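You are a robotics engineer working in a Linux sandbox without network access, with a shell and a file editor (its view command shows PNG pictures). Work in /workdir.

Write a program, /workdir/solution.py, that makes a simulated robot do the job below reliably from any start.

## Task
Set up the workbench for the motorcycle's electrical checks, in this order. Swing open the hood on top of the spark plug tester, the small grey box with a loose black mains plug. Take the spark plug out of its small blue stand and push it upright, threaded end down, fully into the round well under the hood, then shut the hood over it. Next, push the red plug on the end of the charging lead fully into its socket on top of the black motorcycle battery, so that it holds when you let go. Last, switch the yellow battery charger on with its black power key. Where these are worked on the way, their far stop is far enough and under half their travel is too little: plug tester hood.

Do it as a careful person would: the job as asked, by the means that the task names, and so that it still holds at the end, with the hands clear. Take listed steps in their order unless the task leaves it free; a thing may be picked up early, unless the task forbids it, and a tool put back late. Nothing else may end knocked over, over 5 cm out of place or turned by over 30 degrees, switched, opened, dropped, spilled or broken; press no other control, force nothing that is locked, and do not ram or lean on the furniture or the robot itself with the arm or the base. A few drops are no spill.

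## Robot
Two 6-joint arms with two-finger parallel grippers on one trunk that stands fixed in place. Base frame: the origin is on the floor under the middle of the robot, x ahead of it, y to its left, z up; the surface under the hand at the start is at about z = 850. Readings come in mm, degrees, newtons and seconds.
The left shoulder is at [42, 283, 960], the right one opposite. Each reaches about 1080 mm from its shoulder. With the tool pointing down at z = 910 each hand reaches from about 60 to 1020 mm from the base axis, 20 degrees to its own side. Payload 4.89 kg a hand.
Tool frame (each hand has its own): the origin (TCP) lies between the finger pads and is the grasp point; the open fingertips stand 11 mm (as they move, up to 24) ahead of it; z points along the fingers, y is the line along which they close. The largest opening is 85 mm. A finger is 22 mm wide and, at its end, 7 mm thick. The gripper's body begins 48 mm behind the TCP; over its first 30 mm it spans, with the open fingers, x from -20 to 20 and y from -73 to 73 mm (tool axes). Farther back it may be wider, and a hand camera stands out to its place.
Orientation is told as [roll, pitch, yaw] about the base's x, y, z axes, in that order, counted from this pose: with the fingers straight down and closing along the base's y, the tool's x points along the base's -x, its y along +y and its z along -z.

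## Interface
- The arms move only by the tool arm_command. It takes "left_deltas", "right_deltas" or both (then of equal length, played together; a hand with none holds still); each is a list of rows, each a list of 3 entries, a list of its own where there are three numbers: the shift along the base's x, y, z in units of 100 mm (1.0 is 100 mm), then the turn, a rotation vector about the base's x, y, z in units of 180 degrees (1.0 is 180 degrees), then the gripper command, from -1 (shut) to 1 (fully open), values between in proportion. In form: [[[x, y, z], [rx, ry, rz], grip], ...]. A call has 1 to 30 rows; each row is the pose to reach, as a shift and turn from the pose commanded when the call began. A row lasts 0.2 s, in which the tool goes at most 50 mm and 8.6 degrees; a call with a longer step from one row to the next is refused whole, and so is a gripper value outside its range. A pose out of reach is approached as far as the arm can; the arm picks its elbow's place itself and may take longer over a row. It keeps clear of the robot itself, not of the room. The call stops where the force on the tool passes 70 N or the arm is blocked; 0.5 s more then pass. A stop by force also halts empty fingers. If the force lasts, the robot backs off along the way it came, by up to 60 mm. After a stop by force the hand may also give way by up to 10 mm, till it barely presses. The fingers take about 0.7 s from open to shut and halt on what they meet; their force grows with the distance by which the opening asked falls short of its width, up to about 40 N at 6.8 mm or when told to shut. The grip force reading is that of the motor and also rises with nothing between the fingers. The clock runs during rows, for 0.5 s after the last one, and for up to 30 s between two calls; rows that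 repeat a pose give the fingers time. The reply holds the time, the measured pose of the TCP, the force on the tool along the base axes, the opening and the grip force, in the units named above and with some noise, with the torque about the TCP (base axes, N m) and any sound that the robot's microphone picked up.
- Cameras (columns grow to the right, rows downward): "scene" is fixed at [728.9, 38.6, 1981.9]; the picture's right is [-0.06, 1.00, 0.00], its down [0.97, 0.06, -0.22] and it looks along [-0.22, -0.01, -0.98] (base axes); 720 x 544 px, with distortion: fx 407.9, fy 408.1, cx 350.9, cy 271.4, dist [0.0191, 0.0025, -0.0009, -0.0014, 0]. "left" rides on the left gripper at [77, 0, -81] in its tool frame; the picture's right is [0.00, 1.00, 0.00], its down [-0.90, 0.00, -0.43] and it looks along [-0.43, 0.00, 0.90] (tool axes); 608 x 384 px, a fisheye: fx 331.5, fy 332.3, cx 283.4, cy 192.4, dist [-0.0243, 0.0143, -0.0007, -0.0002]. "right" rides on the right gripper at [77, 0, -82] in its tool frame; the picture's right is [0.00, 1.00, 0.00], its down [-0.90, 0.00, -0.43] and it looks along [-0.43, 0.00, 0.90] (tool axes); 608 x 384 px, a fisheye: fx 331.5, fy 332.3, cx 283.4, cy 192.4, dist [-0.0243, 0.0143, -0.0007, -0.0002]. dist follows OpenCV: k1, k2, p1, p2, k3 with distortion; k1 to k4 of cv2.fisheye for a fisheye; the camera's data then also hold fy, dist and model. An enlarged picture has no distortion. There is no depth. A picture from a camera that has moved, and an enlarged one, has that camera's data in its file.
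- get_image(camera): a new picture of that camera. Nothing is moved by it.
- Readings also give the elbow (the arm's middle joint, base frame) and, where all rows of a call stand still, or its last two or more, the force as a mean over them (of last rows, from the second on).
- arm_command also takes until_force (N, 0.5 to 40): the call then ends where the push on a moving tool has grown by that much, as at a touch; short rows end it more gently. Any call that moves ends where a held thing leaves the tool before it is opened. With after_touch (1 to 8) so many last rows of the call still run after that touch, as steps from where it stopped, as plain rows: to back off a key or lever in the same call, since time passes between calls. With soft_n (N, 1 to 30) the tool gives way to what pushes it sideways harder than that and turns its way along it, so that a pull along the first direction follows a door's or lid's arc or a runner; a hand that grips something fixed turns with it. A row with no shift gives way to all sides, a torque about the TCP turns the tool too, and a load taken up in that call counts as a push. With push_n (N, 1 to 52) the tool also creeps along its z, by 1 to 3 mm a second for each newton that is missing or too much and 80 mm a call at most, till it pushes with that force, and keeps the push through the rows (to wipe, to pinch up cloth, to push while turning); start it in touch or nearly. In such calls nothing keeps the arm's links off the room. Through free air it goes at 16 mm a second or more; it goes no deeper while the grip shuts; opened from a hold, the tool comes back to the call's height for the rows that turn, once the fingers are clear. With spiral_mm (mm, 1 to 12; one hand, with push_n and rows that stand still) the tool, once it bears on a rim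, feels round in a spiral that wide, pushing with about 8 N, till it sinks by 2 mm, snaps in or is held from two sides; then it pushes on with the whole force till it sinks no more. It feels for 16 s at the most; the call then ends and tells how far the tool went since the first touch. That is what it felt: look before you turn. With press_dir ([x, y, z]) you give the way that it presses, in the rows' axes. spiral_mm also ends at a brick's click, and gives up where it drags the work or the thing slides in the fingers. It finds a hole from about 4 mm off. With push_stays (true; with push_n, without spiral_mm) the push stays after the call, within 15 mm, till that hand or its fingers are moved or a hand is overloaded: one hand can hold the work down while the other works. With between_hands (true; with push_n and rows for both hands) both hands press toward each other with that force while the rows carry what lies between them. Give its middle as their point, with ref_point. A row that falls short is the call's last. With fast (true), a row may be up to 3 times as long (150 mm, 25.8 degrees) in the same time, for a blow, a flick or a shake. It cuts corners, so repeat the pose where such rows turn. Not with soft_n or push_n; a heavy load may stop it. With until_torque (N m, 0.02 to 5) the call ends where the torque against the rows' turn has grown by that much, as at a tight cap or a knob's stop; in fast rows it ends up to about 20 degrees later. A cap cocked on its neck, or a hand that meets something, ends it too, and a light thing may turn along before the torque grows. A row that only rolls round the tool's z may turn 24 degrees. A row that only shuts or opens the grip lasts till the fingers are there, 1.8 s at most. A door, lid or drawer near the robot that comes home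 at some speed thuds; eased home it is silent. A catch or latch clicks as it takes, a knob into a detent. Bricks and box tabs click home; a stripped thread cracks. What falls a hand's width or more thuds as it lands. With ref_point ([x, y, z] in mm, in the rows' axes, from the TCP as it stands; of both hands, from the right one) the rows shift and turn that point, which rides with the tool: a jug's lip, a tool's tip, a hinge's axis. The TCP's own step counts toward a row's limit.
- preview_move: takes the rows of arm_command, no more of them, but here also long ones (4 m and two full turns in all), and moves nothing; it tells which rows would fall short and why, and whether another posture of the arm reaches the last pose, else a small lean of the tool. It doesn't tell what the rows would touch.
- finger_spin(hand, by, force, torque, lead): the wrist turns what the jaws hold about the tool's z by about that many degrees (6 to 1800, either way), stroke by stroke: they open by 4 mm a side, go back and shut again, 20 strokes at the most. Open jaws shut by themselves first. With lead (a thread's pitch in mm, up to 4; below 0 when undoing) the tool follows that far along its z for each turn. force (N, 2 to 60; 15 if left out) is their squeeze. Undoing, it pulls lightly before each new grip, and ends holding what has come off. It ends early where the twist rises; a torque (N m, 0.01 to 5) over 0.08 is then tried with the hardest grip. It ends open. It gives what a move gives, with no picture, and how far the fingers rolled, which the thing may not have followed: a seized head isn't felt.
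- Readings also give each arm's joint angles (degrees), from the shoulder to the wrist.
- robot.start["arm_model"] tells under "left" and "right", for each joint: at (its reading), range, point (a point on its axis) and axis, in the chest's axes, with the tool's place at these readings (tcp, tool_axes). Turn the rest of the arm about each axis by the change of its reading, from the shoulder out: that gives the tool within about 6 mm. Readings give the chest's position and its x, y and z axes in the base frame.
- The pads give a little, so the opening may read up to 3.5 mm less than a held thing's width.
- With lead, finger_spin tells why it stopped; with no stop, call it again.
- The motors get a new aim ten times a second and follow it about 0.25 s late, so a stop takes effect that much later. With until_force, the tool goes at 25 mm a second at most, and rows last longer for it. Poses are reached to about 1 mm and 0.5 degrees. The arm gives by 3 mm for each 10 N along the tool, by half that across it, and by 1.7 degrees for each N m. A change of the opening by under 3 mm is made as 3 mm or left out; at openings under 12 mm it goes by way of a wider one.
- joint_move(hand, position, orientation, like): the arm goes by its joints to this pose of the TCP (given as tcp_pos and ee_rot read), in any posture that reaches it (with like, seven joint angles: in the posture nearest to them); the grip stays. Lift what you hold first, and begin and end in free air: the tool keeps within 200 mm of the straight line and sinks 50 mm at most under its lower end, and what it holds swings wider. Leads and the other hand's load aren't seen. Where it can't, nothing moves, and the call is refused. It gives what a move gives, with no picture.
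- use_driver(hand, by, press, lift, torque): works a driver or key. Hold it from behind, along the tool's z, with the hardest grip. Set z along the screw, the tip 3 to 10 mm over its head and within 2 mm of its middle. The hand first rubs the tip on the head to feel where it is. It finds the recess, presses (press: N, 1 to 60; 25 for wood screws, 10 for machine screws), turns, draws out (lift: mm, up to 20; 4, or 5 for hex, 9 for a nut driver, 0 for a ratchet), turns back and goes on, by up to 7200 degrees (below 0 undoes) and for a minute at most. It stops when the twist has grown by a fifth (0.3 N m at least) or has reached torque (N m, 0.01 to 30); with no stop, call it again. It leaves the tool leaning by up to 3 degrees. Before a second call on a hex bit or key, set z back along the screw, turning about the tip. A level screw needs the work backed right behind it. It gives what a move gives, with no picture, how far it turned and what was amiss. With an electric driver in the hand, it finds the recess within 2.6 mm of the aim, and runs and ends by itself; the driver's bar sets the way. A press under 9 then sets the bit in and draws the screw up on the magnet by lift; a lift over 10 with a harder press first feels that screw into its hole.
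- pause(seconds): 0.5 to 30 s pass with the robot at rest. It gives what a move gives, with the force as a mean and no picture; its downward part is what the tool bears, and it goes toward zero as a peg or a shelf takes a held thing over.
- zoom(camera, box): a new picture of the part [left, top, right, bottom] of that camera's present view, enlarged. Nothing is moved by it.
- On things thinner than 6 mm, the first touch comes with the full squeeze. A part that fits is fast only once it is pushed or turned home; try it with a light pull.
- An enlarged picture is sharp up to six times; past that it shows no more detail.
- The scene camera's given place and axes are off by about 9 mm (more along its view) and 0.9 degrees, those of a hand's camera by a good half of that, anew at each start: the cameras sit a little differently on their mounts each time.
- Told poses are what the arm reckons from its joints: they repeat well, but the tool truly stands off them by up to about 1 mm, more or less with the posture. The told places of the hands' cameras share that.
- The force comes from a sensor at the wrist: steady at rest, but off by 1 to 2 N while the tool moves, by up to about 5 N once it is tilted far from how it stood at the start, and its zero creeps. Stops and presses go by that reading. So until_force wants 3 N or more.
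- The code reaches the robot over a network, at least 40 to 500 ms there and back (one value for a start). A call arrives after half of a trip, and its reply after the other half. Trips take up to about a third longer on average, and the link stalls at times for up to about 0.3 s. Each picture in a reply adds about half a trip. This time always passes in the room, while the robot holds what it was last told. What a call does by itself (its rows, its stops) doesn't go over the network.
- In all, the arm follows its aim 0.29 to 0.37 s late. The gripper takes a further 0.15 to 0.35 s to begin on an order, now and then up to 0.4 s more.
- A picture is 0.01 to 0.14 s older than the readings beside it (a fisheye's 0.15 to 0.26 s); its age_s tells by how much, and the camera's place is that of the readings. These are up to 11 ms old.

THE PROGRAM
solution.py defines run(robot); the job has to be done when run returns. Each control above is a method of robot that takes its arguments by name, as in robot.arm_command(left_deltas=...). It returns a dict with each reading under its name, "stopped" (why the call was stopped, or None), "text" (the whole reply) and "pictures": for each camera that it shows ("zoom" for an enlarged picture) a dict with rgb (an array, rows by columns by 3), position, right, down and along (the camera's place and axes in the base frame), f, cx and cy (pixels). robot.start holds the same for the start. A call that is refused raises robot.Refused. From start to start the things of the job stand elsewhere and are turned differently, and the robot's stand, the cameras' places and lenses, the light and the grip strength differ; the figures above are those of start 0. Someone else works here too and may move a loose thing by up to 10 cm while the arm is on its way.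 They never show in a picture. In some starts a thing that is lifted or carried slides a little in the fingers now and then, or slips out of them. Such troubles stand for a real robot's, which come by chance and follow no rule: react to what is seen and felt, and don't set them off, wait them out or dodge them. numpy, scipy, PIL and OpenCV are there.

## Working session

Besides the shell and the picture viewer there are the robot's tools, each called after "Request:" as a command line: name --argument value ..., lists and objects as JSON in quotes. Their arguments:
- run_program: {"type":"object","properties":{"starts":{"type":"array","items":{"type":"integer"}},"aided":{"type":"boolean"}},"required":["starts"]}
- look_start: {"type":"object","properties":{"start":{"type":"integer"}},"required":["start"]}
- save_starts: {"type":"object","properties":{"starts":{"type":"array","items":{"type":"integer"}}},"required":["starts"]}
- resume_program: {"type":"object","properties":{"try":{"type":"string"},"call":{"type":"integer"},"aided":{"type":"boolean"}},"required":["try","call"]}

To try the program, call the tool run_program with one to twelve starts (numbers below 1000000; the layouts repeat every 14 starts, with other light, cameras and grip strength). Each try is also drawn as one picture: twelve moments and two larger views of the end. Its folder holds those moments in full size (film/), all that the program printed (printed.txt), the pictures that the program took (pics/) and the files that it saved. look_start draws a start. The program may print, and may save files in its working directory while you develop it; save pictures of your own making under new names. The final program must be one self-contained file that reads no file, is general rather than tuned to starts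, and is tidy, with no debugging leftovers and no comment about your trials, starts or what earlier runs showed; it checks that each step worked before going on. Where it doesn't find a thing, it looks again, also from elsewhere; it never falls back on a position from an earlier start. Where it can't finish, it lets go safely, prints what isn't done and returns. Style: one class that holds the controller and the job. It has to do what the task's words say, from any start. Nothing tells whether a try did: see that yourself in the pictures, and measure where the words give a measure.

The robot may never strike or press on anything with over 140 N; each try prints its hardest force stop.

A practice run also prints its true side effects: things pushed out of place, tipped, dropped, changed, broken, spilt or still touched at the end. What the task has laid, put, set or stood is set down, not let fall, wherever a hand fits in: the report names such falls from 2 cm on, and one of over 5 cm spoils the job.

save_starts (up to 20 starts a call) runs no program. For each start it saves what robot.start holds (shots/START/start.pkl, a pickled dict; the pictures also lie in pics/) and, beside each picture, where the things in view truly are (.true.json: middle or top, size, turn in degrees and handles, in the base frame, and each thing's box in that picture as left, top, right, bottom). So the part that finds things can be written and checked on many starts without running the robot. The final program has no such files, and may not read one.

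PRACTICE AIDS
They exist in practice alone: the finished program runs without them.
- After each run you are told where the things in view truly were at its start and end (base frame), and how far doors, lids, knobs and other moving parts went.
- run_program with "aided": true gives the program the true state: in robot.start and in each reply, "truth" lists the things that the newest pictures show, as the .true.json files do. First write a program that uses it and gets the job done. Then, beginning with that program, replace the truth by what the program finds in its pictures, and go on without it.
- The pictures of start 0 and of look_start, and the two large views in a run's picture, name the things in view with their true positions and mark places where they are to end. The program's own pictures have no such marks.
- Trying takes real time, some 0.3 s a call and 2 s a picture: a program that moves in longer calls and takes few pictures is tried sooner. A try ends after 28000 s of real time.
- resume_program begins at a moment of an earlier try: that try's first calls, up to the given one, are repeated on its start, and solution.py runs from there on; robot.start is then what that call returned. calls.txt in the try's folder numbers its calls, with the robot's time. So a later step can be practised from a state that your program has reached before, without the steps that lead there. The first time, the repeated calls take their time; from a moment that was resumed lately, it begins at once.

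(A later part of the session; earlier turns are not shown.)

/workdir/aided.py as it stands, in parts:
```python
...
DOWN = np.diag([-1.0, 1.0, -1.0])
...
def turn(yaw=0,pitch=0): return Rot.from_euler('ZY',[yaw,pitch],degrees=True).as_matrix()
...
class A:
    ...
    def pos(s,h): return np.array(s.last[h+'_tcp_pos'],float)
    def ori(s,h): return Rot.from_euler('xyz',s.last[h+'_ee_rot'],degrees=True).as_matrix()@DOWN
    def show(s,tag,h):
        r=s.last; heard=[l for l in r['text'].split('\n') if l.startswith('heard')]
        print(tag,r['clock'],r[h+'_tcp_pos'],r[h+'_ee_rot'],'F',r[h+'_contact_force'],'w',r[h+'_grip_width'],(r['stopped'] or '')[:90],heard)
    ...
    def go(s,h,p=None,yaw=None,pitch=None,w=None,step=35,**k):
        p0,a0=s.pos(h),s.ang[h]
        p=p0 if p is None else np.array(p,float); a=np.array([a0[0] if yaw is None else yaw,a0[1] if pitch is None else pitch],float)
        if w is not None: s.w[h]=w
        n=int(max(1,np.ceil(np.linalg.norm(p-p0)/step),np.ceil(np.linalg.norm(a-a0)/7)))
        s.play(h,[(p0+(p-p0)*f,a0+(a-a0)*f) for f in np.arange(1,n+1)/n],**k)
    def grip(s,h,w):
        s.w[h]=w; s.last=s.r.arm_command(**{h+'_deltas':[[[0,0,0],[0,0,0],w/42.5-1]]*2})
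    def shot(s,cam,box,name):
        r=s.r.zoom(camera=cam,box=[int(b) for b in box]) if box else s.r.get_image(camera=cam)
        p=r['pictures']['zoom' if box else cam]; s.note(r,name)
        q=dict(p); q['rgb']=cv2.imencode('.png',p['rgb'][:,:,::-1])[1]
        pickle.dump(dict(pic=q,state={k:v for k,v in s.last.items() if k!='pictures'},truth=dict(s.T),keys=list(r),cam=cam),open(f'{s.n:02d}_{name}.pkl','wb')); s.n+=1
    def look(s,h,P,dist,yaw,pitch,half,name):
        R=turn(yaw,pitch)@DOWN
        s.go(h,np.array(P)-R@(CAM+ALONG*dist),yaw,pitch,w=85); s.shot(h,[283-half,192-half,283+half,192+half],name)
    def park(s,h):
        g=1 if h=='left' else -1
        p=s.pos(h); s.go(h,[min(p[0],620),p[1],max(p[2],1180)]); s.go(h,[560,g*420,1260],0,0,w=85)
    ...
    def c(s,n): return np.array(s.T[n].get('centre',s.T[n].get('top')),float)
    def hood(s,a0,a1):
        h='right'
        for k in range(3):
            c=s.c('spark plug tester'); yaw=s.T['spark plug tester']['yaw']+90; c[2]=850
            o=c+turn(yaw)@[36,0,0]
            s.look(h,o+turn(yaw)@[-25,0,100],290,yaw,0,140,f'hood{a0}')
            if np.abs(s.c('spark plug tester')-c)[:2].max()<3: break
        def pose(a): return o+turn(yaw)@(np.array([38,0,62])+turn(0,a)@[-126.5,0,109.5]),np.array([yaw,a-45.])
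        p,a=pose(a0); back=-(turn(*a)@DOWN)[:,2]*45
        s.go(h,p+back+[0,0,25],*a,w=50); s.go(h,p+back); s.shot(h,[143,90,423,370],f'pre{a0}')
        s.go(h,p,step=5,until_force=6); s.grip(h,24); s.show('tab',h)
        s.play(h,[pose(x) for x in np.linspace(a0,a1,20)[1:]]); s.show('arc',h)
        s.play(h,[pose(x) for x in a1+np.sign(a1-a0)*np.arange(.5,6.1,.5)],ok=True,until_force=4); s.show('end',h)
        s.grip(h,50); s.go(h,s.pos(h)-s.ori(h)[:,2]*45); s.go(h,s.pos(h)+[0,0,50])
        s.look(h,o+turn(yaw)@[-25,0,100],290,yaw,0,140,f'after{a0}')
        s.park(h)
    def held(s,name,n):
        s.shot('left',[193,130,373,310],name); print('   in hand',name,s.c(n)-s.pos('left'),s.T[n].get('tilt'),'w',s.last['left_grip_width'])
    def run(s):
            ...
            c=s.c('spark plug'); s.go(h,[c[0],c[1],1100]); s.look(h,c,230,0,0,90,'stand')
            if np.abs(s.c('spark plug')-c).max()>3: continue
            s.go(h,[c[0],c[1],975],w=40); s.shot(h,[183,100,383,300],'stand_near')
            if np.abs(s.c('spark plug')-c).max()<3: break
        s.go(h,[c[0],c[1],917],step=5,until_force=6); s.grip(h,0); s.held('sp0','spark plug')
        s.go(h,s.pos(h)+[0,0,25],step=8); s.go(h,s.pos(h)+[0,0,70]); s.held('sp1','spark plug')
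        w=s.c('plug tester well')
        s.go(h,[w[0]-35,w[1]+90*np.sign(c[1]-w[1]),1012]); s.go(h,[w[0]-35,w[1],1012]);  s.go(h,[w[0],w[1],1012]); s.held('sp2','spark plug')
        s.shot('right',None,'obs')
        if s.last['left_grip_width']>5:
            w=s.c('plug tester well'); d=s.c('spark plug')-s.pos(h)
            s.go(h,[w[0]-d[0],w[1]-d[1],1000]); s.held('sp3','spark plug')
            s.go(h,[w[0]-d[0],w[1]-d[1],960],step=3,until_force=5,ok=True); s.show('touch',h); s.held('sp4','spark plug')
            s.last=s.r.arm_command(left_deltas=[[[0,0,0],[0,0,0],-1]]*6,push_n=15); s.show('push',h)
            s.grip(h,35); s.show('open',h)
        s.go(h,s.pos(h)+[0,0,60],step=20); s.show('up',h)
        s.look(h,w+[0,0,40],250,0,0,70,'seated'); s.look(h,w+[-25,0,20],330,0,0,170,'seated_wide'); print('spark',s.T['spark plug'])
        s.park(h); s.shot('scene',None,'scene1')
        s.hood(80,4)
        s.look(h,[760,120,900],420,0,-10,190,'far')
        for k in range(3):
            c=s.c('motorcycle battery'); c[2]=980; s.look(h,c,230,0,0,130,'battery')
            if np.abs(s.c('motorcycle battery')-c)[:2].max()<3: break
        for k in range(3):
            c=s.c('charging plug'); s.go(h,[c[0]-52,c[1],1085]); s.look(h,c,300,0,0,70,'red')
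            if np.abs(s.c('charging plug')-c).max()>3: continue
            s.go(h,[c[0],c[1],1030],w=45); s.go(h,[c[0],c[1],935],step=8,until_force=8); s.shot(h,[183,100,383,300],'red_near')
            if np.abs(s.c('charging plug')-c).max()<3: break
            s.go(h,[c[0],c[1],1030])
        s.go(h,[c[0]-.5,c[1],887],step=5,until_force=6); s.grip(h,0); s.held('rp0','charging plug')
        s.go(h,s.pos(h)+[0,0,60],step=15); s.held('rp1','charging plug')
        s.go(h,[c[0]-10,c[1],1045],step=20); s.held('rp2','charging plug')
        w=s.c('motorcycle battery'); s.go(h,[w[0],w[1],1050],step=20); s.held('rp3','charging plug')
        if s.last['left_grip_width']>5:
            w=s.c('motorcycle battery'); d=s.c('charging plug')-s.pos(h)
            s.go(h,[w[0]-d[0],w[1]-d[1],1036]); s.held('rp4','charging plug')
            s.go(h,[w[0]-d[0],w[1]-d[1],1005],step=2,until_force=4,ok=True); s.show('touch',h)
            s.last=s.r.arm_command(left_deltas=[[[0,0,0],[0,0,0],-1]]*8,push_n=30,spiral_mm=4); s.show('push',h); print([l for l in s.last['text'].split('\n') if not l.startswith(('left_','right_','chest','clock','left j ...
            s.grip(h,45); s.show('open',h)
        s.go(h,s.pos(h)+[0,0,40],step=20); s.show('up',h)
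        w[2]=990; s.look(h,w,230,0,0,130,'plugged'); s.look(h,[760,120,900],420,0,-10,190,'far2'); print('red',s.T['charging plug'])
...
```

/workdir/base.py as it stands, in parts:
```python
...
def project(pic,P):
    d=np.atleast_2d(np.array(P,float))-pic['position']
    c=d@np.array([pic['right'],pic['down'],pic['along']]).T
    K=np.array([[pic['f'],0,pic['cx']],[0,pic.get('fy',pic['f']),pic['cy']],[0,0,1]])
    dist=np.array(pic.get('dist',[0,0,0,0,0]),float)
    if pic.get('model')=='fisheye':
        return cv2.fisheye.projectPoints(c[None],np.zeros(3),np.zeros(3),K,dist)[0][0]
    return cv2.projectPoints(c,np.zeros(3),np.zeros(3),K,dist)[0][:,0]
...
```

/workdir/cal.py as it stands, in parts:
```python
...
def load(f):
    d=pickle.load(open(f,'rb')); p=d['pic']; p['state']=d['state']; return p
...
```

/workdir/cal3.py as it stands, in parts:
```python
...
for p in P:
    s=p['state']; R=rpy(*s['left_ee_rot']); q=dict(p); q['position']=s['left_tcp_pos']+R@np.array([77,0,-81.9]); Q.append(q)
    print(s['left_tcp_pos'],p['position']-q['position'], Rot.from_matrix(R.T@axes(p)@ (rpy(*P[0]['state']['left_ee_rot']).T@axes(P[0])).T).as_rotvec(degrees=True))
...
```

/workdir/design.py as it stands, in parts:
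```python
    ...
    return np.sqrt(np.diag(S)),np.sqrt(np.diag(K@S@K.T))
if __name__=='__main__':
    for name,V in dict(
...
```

```bash
cd /workdir; cat ex5.py; cat > dump.py <<'E'
import sys,pickle,cv2,numpy as np,os
def ld(f):
    d=pickle.load(open(f,'rb')); p=d['pic']
    if p['rgb'].ndim<3: p['rgb']=cv2.imdecode(p['rgb'],1)[:,:,::-1].copy()
    p['state']=d['state']; p['truth']=d.get('truth'); p['cam']=d.get('cam'); return p
if __name__=='__main__':
    out,cols,size=sys.argv[1],int(sys.argv[2]),int(sys.argv[3])
    ims=[]
    for f in sys.argv[4:]:
        im=ld(f)['rgb'][:,:,::-1]; s=size/im.shape[1]
        im=cv2.resize(im,None,fx=s,fy=s,interpolation=cv2.INTER_AREA if s<1 else cv2.INTER_CUBIC)
        cv2.putText(im,f.split('/')[-2][-8:]+' '+os.path.basename(f)[:-4],(4,14),0,0.45,(0,255,0),1); ims.append(im)
    H=max(i.shape[0] for i in ims)
    ims=[cv2.copyMakeBorder(i,0,H-i.shape[0],0,size-i.shape[1],cv2.BORDER_CONSTANT) for i in ims]
    while len(ims)%cols: ims.append(np.zeros_like(ims[0]))
    cv2.imwrite(out,np.vstack([np.hstack(ims[i:i+cols]) for i in range(0,len(ims),cols)]))
E
python dump.py tmp/a.png 2 608 runs/009_start2/{07_g0,08_g1,09_g2,10_g3}.pkl
```

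```text
def run(robot):
    s=A(robot); h='left'
    s.go(h,s.pos(h)+[0,0,110]); s.go(h,[600,100,1120],0,0,w=85)
    def side(n):
        s.look(h,[400,-100,985],200,-90,-55,60,n); print(n,s.T['plug tester hood']['now'],s.T['spark plug'])
    s.go(h,[420,80,1120],-90,-30); side('side0')
    s.go(h,[400,100,1150],-90,0); s.go(h,[346,-100,1070],0,0,w=0); s.go(h,[346,-100,1020],step=2,until_force=3,ok=True); s.show('t',h)
    for f in (3,6,10,15,20):
        s.last=robot.arm_command(left_deltas=[[[0,0,0],[0,0,0],-1]]*6,push_n=f); s.show('p',h); s.shot(h,None,'x'); print(s.T['plug tester hood']['now'],s.T['spark plug']['centre'],s.T['spark plug']['tilt'])
    s.go(h,[346,-100,1100]); s.go(h,[420,80,1120],-90,-30,w=85); side('side1')
    s.go(h,[450,130,1150],0,0,w=45)
    s.go('right',[450,-250,1230],90,-30); s.go('right',[450,-200,1270],90,-64.5)
    s.shot('right',[133,42,433,342],'g0')
    s.go(h,None,90,0,w=45); s.shot('right',[133,42,433,342],'g1')
    s.go(h,None,90,0,w=0); s.grip(h,0); s.shot('right',[133,42,433,342],'g2')
    s.go(h,None,-90,0,w=85); s.shot('right',[133,42,433,342],'g3')
```

View /workdir/tmp/a.png

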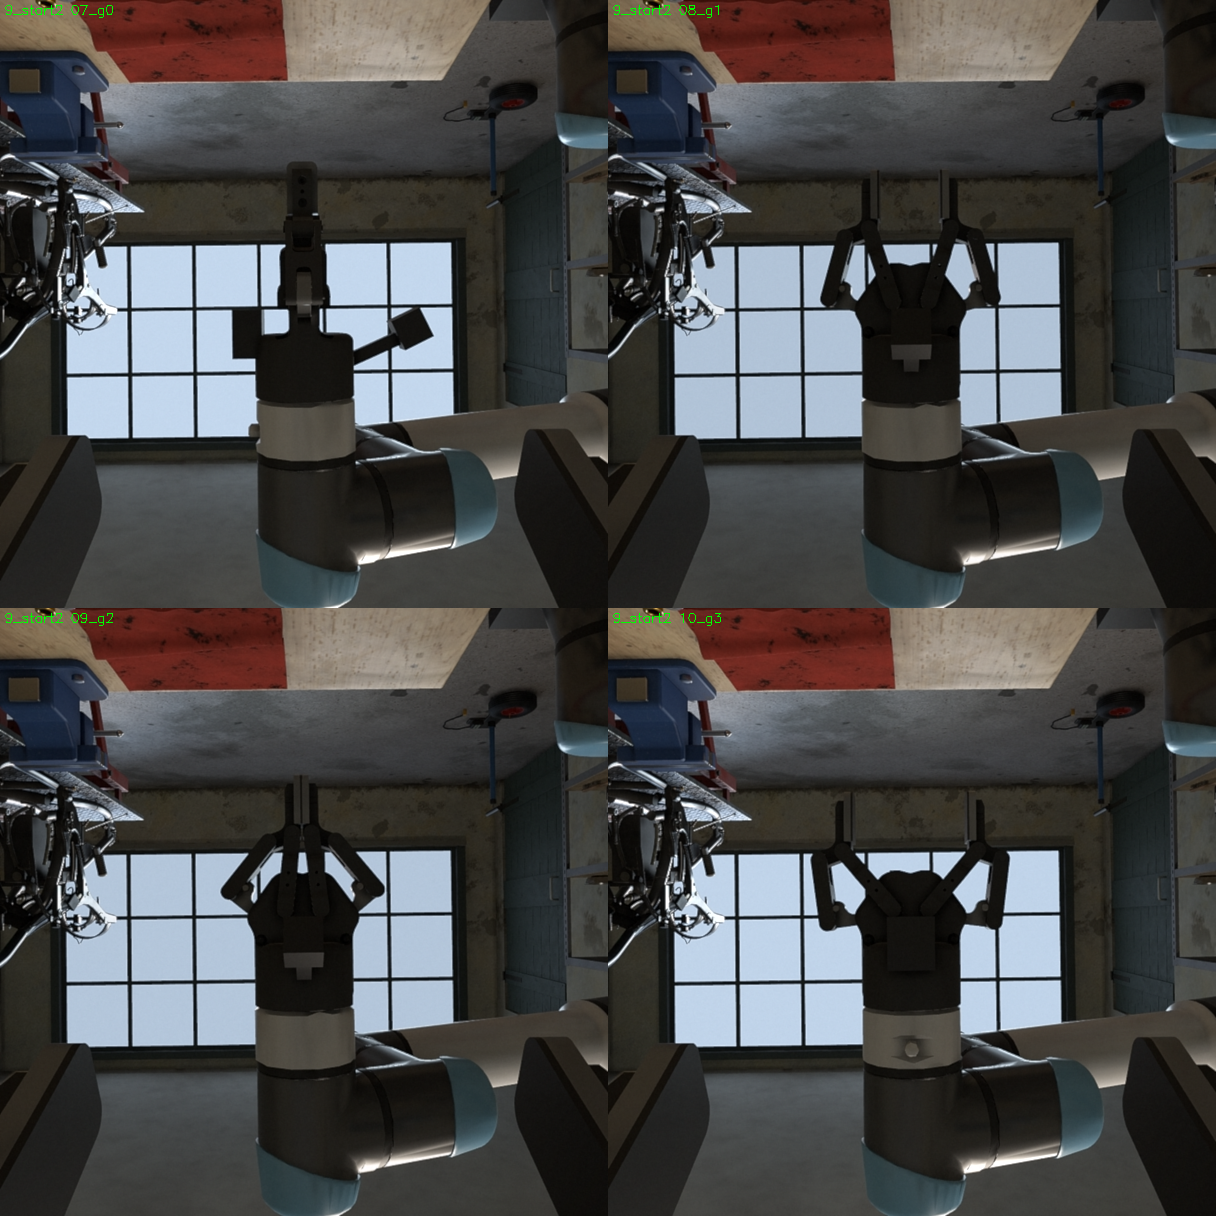

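```bash
cd /workdir; cat > tmp/g.py <<'E'
import sys; sys.path.insert(0,'/workdir')
from dump import *; from base import *
ims=[]
for n,ax in (('07_g0',0),('08_g1',1),('09_g2',1),('10_g3',1)):
    p=ld(f'runs/009_start2/{n}.pkl'); s=p['state']; R=rpy(*s['left_ee_rot']); t=np.array(s['left_tcp_pos'])
    u,v=np.meshgrid(np.arange(-120,120,.5),np.arange(-220,40,.5))
    P=t+u[...,None]*R[:,ax]+v[...,None]*R[:,2]
    uv=project(p,P.reshape(-1,3)).reshape(u.shape+(2,)).astype(np.float32)
    im=cv2.remap(p['rgb'],uv[...,0],uv[...,1],1)[:,:,::-1]
    im=(255*(im/255.)**.55).astype(np.uint8).copy()
    for a in range(-120,120,20): cv2.line(im,((a+120)*2,0),((a+120)*2,6),(0,255,0)); cv2.putText(im,str(a),((a+120)*2-10,18),0,.35,(0,255,0))
    for a in range(-220,40,20): cv2.line(im,(0,(a+220)*2),(480,(a+220)*2),(0,120,0)); cv2.putText(im,str(a),(0,(a+220)*2),0,.35,(0,255,0))
    ims.append(im)
cv2.imwrite('tmp/a.png',np.vstack([np.hstack(ims[:2]),np.hstack(ims[2:])]))
E
python tmp/g.py
```

```text
(no output)
```

View /workdir/tmp/a.png

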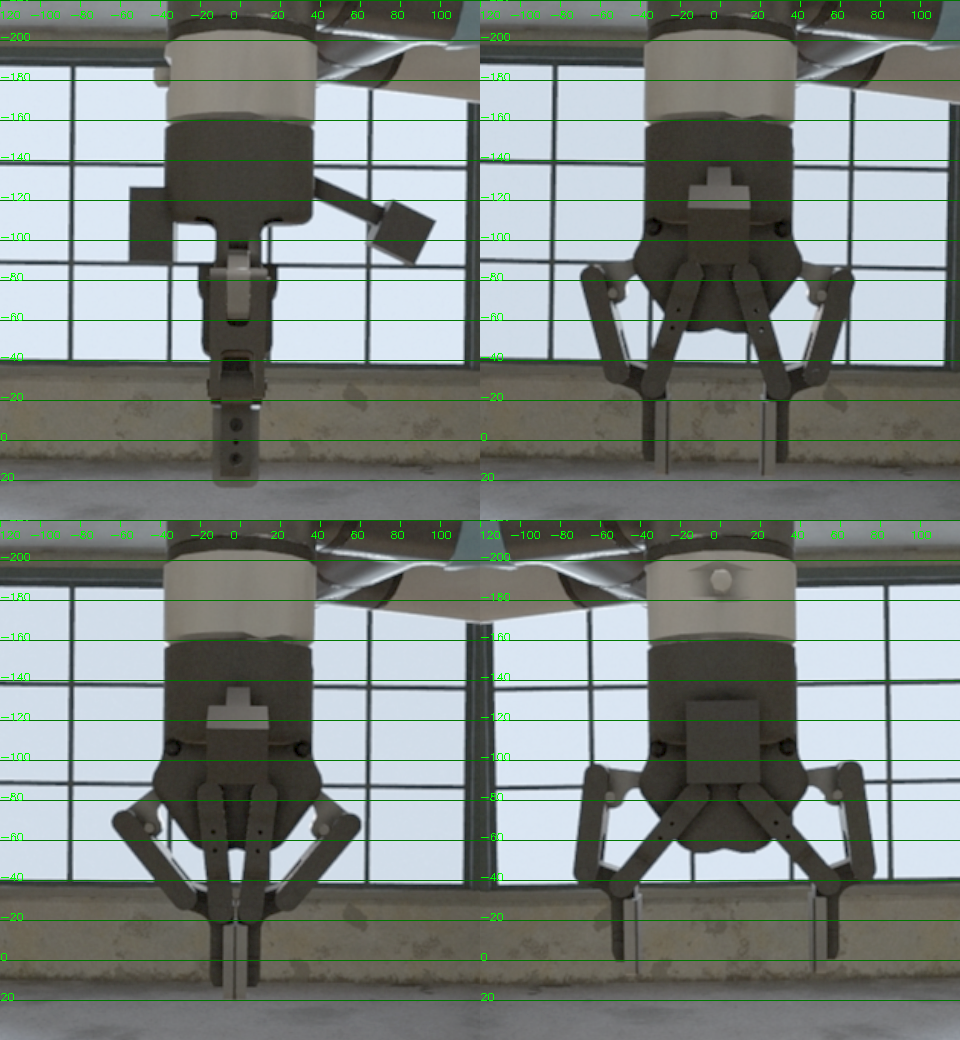

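```bash
cd /workdir; python - <<'E'
from dump import *
p=ld('runs/008_start8/'+sorted(f for f in os.listdir('runs/008_start8') if f.endswith('.pkl'))[-1])
for k,v in p['truth'].items(): print(v)
print(sorted(os.listdir('runs/008_start8')))
E
cat runs/008_start8/printed.txt | cut -c1-220
```

```text
{'name': 'plug tester hood', 'centre': [386.0, 0.0, 973.0], 'handles': [[326.0, 0.0, 1012.0]], 'moves': 'turns', 'axis': [0.0, 1.0, 0.0], 'pivot': [439.0, 0.0, 912.0], 'now': -0.0, 'shut_open': [0.0, 80.0]}
{'name': 'spark plug', 'centre': [399.0, 0.0, 951.0], 'size': [20.0, 21.0, 82.0], 'yaw': -90.0, 'tilt': 2, 'foot_top_z': [910.0, 993.0]}
{'name': 'plug tester well', 'top': [401.0, 0.0, 910.0], 'size': [17.0, 17.0], 'yaw': -90.0}
{'name': 'motorcycle battery', 'centre': [681.0, 233.0, 921.0], 'size': [152.0, 89.0, 143.0], 'yaw': -103.0, 'tilt': 0, 'foot_top_z': [850.0, 992.0]}
{'name': 'charger power key', 'centre': [935.0, 158.0, 924.0], 'handles': [[935.0, 158.0, 926.0]], 'moves': 'slides', 'axis': [0.0, 0.0, -1.0], 'now': -0.0, 'shut_open': [0.0, 2.0]}
{'name': 'plug test key', 'centre': [311.0, -49.0, 911.0], 'handles': [[311.0, -49.0, 912.0]], 'moves': 'slides', 'axis': [0.0, 0.0, -1.0], 'now': -0.0, 'shut_open': [0.0, 2.0]}
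{'name': 'spark plug tester', 'centre': [365.0, 0.0, 889.0], 'size': [140.0, 152.0, 79.0], 'yaw': -90.0, 'tilt': 0, 'foot_top_z': [850.0, 929.0]}
{'name': 'spark plug tester plug', 'centre': [440.0, -150.0, 871.0], 'size': [36.0, 40.0, 43.0], 'yaw': -90.0, 'tilt': 1, 'foot_top_z': [850.0, 893.0]}
{'name': 'spark plug tester cord', 'centre': [391.0, -109.0, 868.0], 'corners': [[445.0, -95.0, 853.0], [440.0, -60.0, 870.0], [341.0, -105.0, 874.0], [361.0, -145.0, 887.0]], 'top_z': 887.0}
{'name': 'copper paste tin', 'centre': [525.0, 310.0, 863.0], 'size': [69.0, 72.0, 26.0], 'yaw': -90.0, 'tilt': 0, 'foot_top_z': [850.0, 876.0]}
{'name': 'sponge', 'centre': [530.0, -155.0, 866.0], 'corners': [[560.0, -200.0, 853.0], [560.0, -110.0, 853.0], [500.0, -110.0, 853.0], [500.0, -200.0, 879.0]], 'top_z': 882.0}
{'name': 'spark plug stand', 'centre': [420.0, 220.0, 861.0], 'size': [90.0, 44.0, 23.0], 'yaw': -90.0, 'tilt': 0, 'foot_top_z': [850.0, 873.0]}
{'name': 'wire brush', 'centre': [625.0, -60.0, 870.0], 'size': [266.0, 30.0, 40.0], 'yaw': -90.0, 'tilt': 0, 'foot_top_z': [850.0, 890.0], 'handles': [[625.0, 16.0, 883.0]]}
{'name': 'float bowl', 'centre': [700.0, -128.0, 867.0], 'size': [67.0, 55.0, 34.0], 'yaw': -80.0, 'tilt': 0, 'foot_top_z': [850.0, 884.0]}
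{'name': 'brake piston', 'centre': [735.0, -200.0, 865.0], 'size': [34.0, 34.0, 30.0], 'yaw': -90.0, 'tilt': 0, 'foot_top_z': [850.0, 880.0]}
{'name': 'brake disc', 'centre': [570.0, -320.0, 852.0], 'size': [190.0, 190.0, 5.0], 'yaw': -90.0, 'tilt': 0, 'foot_top_z': [850.0, 855.0]}
{'name': 'front sprocket', 'centre': [700.0, -20.0, 854.0], 'size': [86.0, 86.0, 9.0], 'yaw': -90.0, 'tilt': 0, 'foot_top_z': [850.0, 859.0]}
{'name': 'bath timer dial', 'centre': [812.0, -55.0, 914.0], 'handles': [[812.0, -55.0, 921.0]], 'moves': 'turns', 'axis': [0.0, 0.0, -1.0], 'pivot': [812.0, -55.0, 905.0], 'now': 0.0, 'shut_open': [0.0, 90.0]}
{'name': 'bath start key', 'centre': [815.0, -215.0, 906.0], 'handles': [[815.0, -215.0, 907.0]], 'moves': 'slides', 'axis': [0.0, 0.0, -1.0], 'now': -0.0, 'shut_open': [0.0, 2.0]}
{'name': 'brake pad', 'centre': [740.0, -275.0, 855.0], 'size': [90.0, 52.0, 11.0], 'yaw': -90.0, 'tilt': 0, 'foot_top_z': [850.0, 861.0]}
{'name': 'measuring jug', 'centre': [530.0, -520.0, 922.0], 'size': [173.0, 120.0, 145.0], 'yaw': -90.0, 'tilt': 0, 'foot_top_z': [850.0, 995.0], 'handles': [[530.0, -600.0, 930.0]]}
{'name': 'M10 hex bolt', 'centre': [670.0, -514.0, 858.0], 'size': [60.0, 18.0, 16.0], 'yaw': -10.0, 'tilt': 0, 'foot_top_z': [850.0, 866.0]}
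{'name': 'lid', 'centre': [540.0, -700.0, 1065.0], 'size': [40.0, 40.0, 22.0], 'yaw': 180.0, 'tilt': 0, 'foot_top_z': [1054.0, 1076.0]}
{'name': 'bronze bush', 'centre': [720.0, 400.0, 890.0], 'moves': 'slides', 'axis': [0.0, 0.0, -1.0], 'now': 0.0, 'shut_open': [0.0, 26.0]}
{'name': 'press ram', 'centre': [910.0, 440.0, 1045.0], 'moves': 'slides', 'axis': [0.0, 0.0, -1.0], 'now': 0.0, 'shut_open': [0.0, 36.0]}
{'name': 'radiator cap', 'centre': [635.0, 380.0, 856.0], 'size': [62.0, 44.0, 12.0], 'yaw': -90.0, 'tilt': 0, 'foot_top_z': [850.0, 862.0]}
{'name': 'suspension rocker', 'centre': [720.0, 400.0, 864.0], 'size': [120.0, 40.0, 28.0], 'yaw': -90.0, 'tilt': 0, 'foot_top_z': [850.0, 878.0]}
{'name': 'press lever', 'centre': [986.0, 390.0, 1190.0], 'handles': [[1016.0, 390.0, 1289.0]], 'moves': 'turns', 'axis': [0.0, -1.0, 0.0], 'pivot': [941.0, 390.0, 1040.0], 'now': 0.0, 'shut_open': [0.0, 114.0]}
{'name': 'spanner', 'centre': [580.0, 170.0, 854.0], 'size': [174.0, 30.0, 9.0], 'yaw': -90.0, 'tilt': 1, 'foot_top_z': [848.0, 859.0], 'handles': [[579.0, 169.0, 854.0]]}
{'name': 'charging plug', 'centre': [682.0, 233.0, 993.0], 'size': [24.0, 24.0, 30.0], 'yaw': -90.0, 'tilt': 1, 'foot_top_z': [978.0, 1008.0]}
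{'name': 'charging lead', 'centre': [816.0, 253.0, 895.0], 'corners': [[879.0, 303.0, 854.0], [797.0, 320.0, 878.0], [702.0, 233.0, 998.0], [900.0, 145.0, 870.0]], 'top_z': 998.0}
{'name': 'red workshop rag', 'centre': [600.0, 604.0, 855.0], 'corners': [[729.0, 482.0, 853.0], [730.0, 730.0, 854.0], [470.0, 729.0, 853.0], [472.0, 482.0, 855.0]], 'top_z': 872.0, 'own_corners': [[470.0, 729.0, 853.0], [472.0, 482.0, 855.0], [729.0, 482.0, 853.0], [730.0, 730.0, 854.0]], 'lies_open': 0.97}
{'name': 'motor oil bottle', 'centre': [540.0, -700.0, 961.0], 'size': [117.0, 58.0, 223.0], 'yaw': 180.0, 'tilt': 0, 'foot_top_z': [850.0, 1073.0]}
{'name': 'axle nut', 'centre': [720.0, -480.0, 855.0], 'size': [19.0, 22.0, 10.0], 'yaw': -90.0, 'tilt': 0, 'foot_top_z': [850.0, 860.0]}
{'name': 'charger voltage slider', 'centre': [936.0, 223.0, 930.0], 'moves': 'slides', 'axis': [0.0, -1.0, 0.0], 'now': 24.0, 'shut_open': [0.0, 24.0]}
{'name': 'ultrasonic bath lid', 'centre': [926.0, -130.0, 1005.0], 'handles': [[880.0, -130.0, 1033.0]], 'moves': 'turns', 'axis': [0.0, 1.0, 0.0], 'pivot': [1012.0, -130.0, 1003.0], 'now': -0.0, 'shut_open': [0.0, 100.0]}
{'name': 'battery charger', 'centre': [960.0, 200.0, 887.0], 'size': [160.0, 120.0, 74.0], 'yaw': -90.0, 'tilt': 0, 'foot_top_z': [850.0, 923.0]}
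{'name': 'ultrasonic bath', 'centre': [897.0, -130.0, 925.0], 'size': [250.0, 225.0, 150.0], 'yaw': -90.0, 'tilt': 0, 'foot_top_z': [850.0, 1000.0]}
{'name': 'battery charger plug', 'centre': [1118.0, 100.0, 1030.0], 'size': [36.0, 40.0, 43.0], 'yaw': -90.0, 'tilt': 90, 'foot_top_z': [1010.0, 1050.0]}
['00_scene0.pkl', '01_cal_right0.pkl', '02_cal_right1.pkl', '03_cal_right2.pkl', '04_cal_right3.pkl', '05_cal_right4.pkl', '06_cal_right5.pkl', '07_hood0.pkl', '08_pre0.pkl', '09_after0.pkl', '10_cal_left0.pkl', '11_cal_left1.pkl', '12_cal_left2.pkl', '13_cal_left3.pkl', '14_cal_left4.pkl', '15_cal_left5.pkl', '16_tester_open.pkl', '17_well.pkl', '18_stand.pkl', '19_stand_near.pkl', '20_sp0.pkl', '21_sp1.pkl', '22_sp2.pkl', '23_obs.pkl', '24_sp3.pkl', '25_sp4.pkl', '26_seated.pkl', '27_seated_wide.pkl', '28_scene1.pkl', '29_hood80.pkl', '30_pre80.pkl', '31_after80.pkl', '32_far.pkl', '33_battery.pkl', '34_red.pkl', '35_red_near.pkl', '36_rp0.pkl', '37_rp1.pkl', '38_rp2.pkl', '39_rp3.pkl', '40_rp4.pkl', '41_rp5.pkl', '42_plugged.pkl', '43_far2.pkl', '44_charger.pkl', '45_charger_on.pkl', 'calls.txt', 'film', 'film.png', 'pics', 'printed.txt', 'solution.py']
tab 36.8 [311.3, -0.2, 1021.2] [-0.5, -45.1, 0.1] F [-1.2, -1.6, 1.3] w 30.0  []
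arc 41.6 [513.4, 0.0, 1061.1] [0.0, 31.3, -0.1] F [0.4, -0.6, -1.1] w 30.0  []
end 44.6 [524.4, 0.1, 1055.2] [-0.1, 35.7, -0.1] F [-1.9, 0.0, 2.8] w 30.0 stopped in row 12 (right hand): the force on the tool changed by as much as was asked; the []
  moved sp0 spark plug [420.0, 242.0, 896.0] -> [420.0, 242.0, 896.0] -90.0 1
   in hand sp0 [ -0.3   0.  -21.4] 1 w 12.5
  moved sp1 spark plug [420.0, 242.0, 896.0] -> [419.0, 242.0, 991.0] -90.0 1
   in hand sp1 [ -0.7   0.1 -21.3] 1 w 12.5
  moved sp2 spark plug [419.0, 242.0, 991.0] -> [399.0, 1.0, 991.0] -90.0 1
   in hand sp2 [ -0.8   0.1 -21.1] 1 w 12.5
  moved sp3 spark plug [399.0, 1.0, 991.0] -> [400.0, -1.0, 979.0] -90.0 0
   in hand sp3 [ -1.   -0.7 -20.9] 0 w 12.5
touch 110.0 [401.1, -0.4, 972.4] [0.3, 0.1, 0.0] F [0.1, 0.1, 0.9] w 12.5 stopped in row 12 (left hand): the force on the tool changed by as much as was asked; the  []
  moved sp4 spark plug [400.0, -1.0, 979.0] -> [400.0, -1.0, 951.0] -90.0 1
   in hand sp4 [ -1.1  -0.6 -21.4] 1 w 12.5
push 112.3 [401.3, -0.6, 972.2] [0.3, 0.1, 0.0] F [-1.1, 1.5, 14.3] w 12.5  []
open 114.5 [401.4, -0.7, 972.3] [0.3, 0.1, 0.0] F [0.3, -0.1, 0.5] w 34.9  []
up 116.2 [400.7, -0.5, 1026.3] [-0.2, 0.1, 0.0] F [0.0, -0.1, -0.2] w 34.9  []
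  moved seated spark plug [400.0, -1.0, 951.0] -> [400.0, 0.0, 951.0] -90.0 0
spark {'name': 'spark plug', 'centre': [400.0, 0.0, 951.0], 'size': [20.0, 21.0, 82.0], 'yaw': -90.0, 'tilt': 0, 'foot_top_z': [910.0, 992.0]}
tab 139.7 [523.4, -0.0, 1056.1] [-0.4, 34.9, -0.2] F [1.0, 1.1, -0.2] w 30.0  []
arc 144.5 [319.7, -0.4, 1030.8] [0.4, -41.0, -0.4] F [-1.0, -1.1, 1.7] w 30.0  []
end 147.5 [310.2, -0.3, 1020.4] [0.1, -46.1, -0.1] F [-0.9, -1.9, 1.9] w 30.0 stopped in row 12 (right hand): the force on the tool changed by as much as was asked; the []
  moved after80 spark plug [400.0, 0.0, 951.0] -> [399.0, 0.0, 951.0] -90.0 2
   in hand rp0 [  0.1   0.2 -22.4] 0 w 23.9
  moved rp1 charging plug [750.0, 85.0, 865.0] -> [750.0, 85.0, 925.0] -90.0 0
   in hand rp1 [  0.1  -0.1 -22. ] 0 w 23.9
  moved rp2 charging plug [750.0, 85.0, 925.0] -> [740.0, 85.0, 1022.0] -90.0 0
   in hand rp2 [  0.    0.2 -22.7] 0 w 23.9
  moved rp3 charging plug [740.0, 85.0, 1022.0] -> [681.0, 233.0, 1028.0] -90.0 0
   in hand rp3 [ -0.1  -0.5 -22.6] 0 w 23.9
  moved rp4 charging plug [681.0, 233.0, 1028.0] -> [681.0, 233.0, 1013.0] -90.0 0
   in hand rp4 [  0.1  -0.2 -22.7] 0 w 23.9
touch 192.1 [681.2, 233.1, 1022.5] [0.1, 0.1, 0.1] F [0.4, -0.5, -0.4] w 23.9 stopped in row 9 (left hand): the force on the tool changed by as much as was asked; the c []
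push 201.6 [682.1, 233.3, 1014.9] [-0.7, 1.2, 0.0] F [-2.7, 0.5, 0.7] w 23.9 stopped in row 8 (left hand): it sank and bears again, or is held from two sides; the comm ['heard: snap']
['the left tool went since the first touch: [1.0, 0.3, -6.9]', 'heard: snap', 'stopped in row 8 (left hand): it sank and bears again, or is held from two sides; the commanded pose is now the measured one']
  moved rp5 charging plug [681.0, 233.0, 1013.0] -> [682.0, 233.0, 993.0] -90.0 1
   in hand rp5 [ -0.1  -0.3 -21.9] 1 w 23.9
open 203.5 [683.0, 233.4, 1014.7] [-0.7, 1.1, 0.0] F [-0.1, -0.2, 0.2] w 45.2  []
up 204.9 [682.7, 233.2, 1054.7] [-0.3, 0.0, 0.0] F [-0.1, -0.3, -0.5] w 45.2  []
red {'name': 'charging plug', 'centre': [682.0, 233.0, 993.0], 'size': [24.0, 24.0, 30.0], 'yaw': -90.0, 'tilt': 1, 'foot_top_z': [978.0, 1008.0]}
  sound 218.2 [933.6, 158.3, 950.1] [-0.1, -28.2, -0.2] F [-0.1, 0.1, 3.7] w 0.0 stopped in row 14 (left hand): the force on the tool changed by as much as was asked; the  ['heard: click']
key 218.2 [933.6, 158.3, 950.1] [-0.1, -28.2, -0.2] F [-0.1, 0.1, 3.7] w 0.0 stopped in row 14 (left hand): the force on the tool changed by as much as was asked; the  ['heard: click']
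```

```bash
cd /workdir; python - <<'E'
s=open('aided.py').read()
s=s.replace("""    def held(s,name,n):""","""    def clear(s,p,R,w):
        P=[(x,g*y,z) for g in(-1,1) for x,y,z in [(x,w/2+13,z) for x in(-11,11) for z in(22,-20)]+[(x,y,z) for x in(-17,17) for y,z in((w/2+33,-25),(68,-62),(68,-85))]+[(-55,17,-85),(63,15,-95),(98,15,-83),(80,15,-83),(27,27,-105),(-27,27,-105),(0,40,-95)]]
        P=p+np.array(P)@R.T; best=1e9
        for n in('motorcycle battery','battery charger','ultrasonic bath'):
            t=s.T[n]; q=np.abs((P-t['centre'])@turn(t['yaw']))-np.array(t['size'])/2
            best=min(best,(np.linalg.norm(np.maximum(q[:,:2],0),axis=1)+np.minimum(q[:,:2].max(1),0)+np.maximum(q[:,2],0)).min())
        return best
    def held(s,name,n):""")
s=s.replace("""        s.grip(h,50); s.go(h,s.pos(h)-s.ori(h)[:,2]*45); s.go(h,s.pos(h)+[0,0,50])
""","""        s.grip(h,50); s.go(h,s.pos(h)-s.ori(h)[:,2]*45); s.go(h,s.pos(h)+[0,0,50])
        if a0>40:
            s.look(h,o+turn(yaw)@[-25,0,100],290,yaw,0,140,f'prepress'); print('hood',s.T['plug tester hood']['now'],s.T['spark plug']['tilt'])
            s.go(h,o+turn(yaw)@[-54,0,215],yaw,0,w=0); s.go(h,o+turn(yaw)@[-54,0,175],step=2,until_force=5,ok=True); s.show('press',h); s.go(h,s.pos(h)+[0,0,40])
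""")
s=s.replace("""        s.park(h)
    def clear""","""        print('hood',s.T['plug tester hood']['now'],s.T['spark plug']['tilt']); s.park(h)
    def clear""")
s=s.replace("""            s.go(h,[c[0],c[1],1030],w=45); s.go(h,[c[0],c[1],935],step=8,until_force=8); s.shot(h,[183,100,383,300],'red_near')
""","""            ly=s.T['charging plug']['yaw']+90
            sc={y:min(18,s.clear(np.array([c[0],c[1],887]),turn(y)@DOWN,40))-abs((y-ly+90)%180-90)*.1-abs(y)*.02 for y in range(-150,180,5) if abs((y-ly+90)%180-90)<=55}
            gy=max(sc,key=sc.get); print('grasp yaw',gy,ly,s.clear(np.array([c[0],c[1],887]),turn(gy)@DOWN,40))
            s.go(h,[c[0],c[1],1050],gy,w=40); s.go(h,[c[0],c[1],935],step=8,until_force=8); s.shot(h,[183,100,383,300],'red_near')
""")
s=s.replace("s.go(h,[c[0]-.5,c[1],887]","s.go(h,[c[0],c[1],887]")
s=s.replace("""        s.shot('right',None,'obs')
""","""        s.look('right',[w[0],w[1],950],400,90,-45,45,'obs')
""")
s=s.replace("""s.go(h,[w[0]-d[0],w[1]-d[1],1000]); s.held('sp3','spark plug')""","""s.go(h,[w[0]-d[0],w[1]-d[1],1000]); s.held('sp3','spark plug'); s.shot('right',[238,147,328,237],'obs2')""")
s=s.replace("""        s.look(h,w+[0,0,40],250,0,0,70,'seated')""","""        s.shot('right',[238,147,328,237],'obs3'); s.park('right'); s.look(h,w+[0,0,40],250,0,0,70,'seated')""")
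s=s.replace("""s.go(h,s.pos(h)+[0,0,60],step=15); s.held('rp1','charging plug')
        s.go(h,[c[0]-10,c[1],1045],step=20)""","""s.go(h,s.pos(h)+[0,0,60],step=15); s.held('rp1','charging plug')
        s.go(h,[c[0],c[1],1050],step=20)""")
s=s.replace("s.go(h,[w[0],w[1],1050],step=20); s.held('rp3'","s.go(h,[w[0],w[1],1050],ly,step=20); s.held('rp3'")
open('aided.py','w').write(s)
E
cp aided.py solution.py; python -c "import solution"
```

```text
(no output)
```

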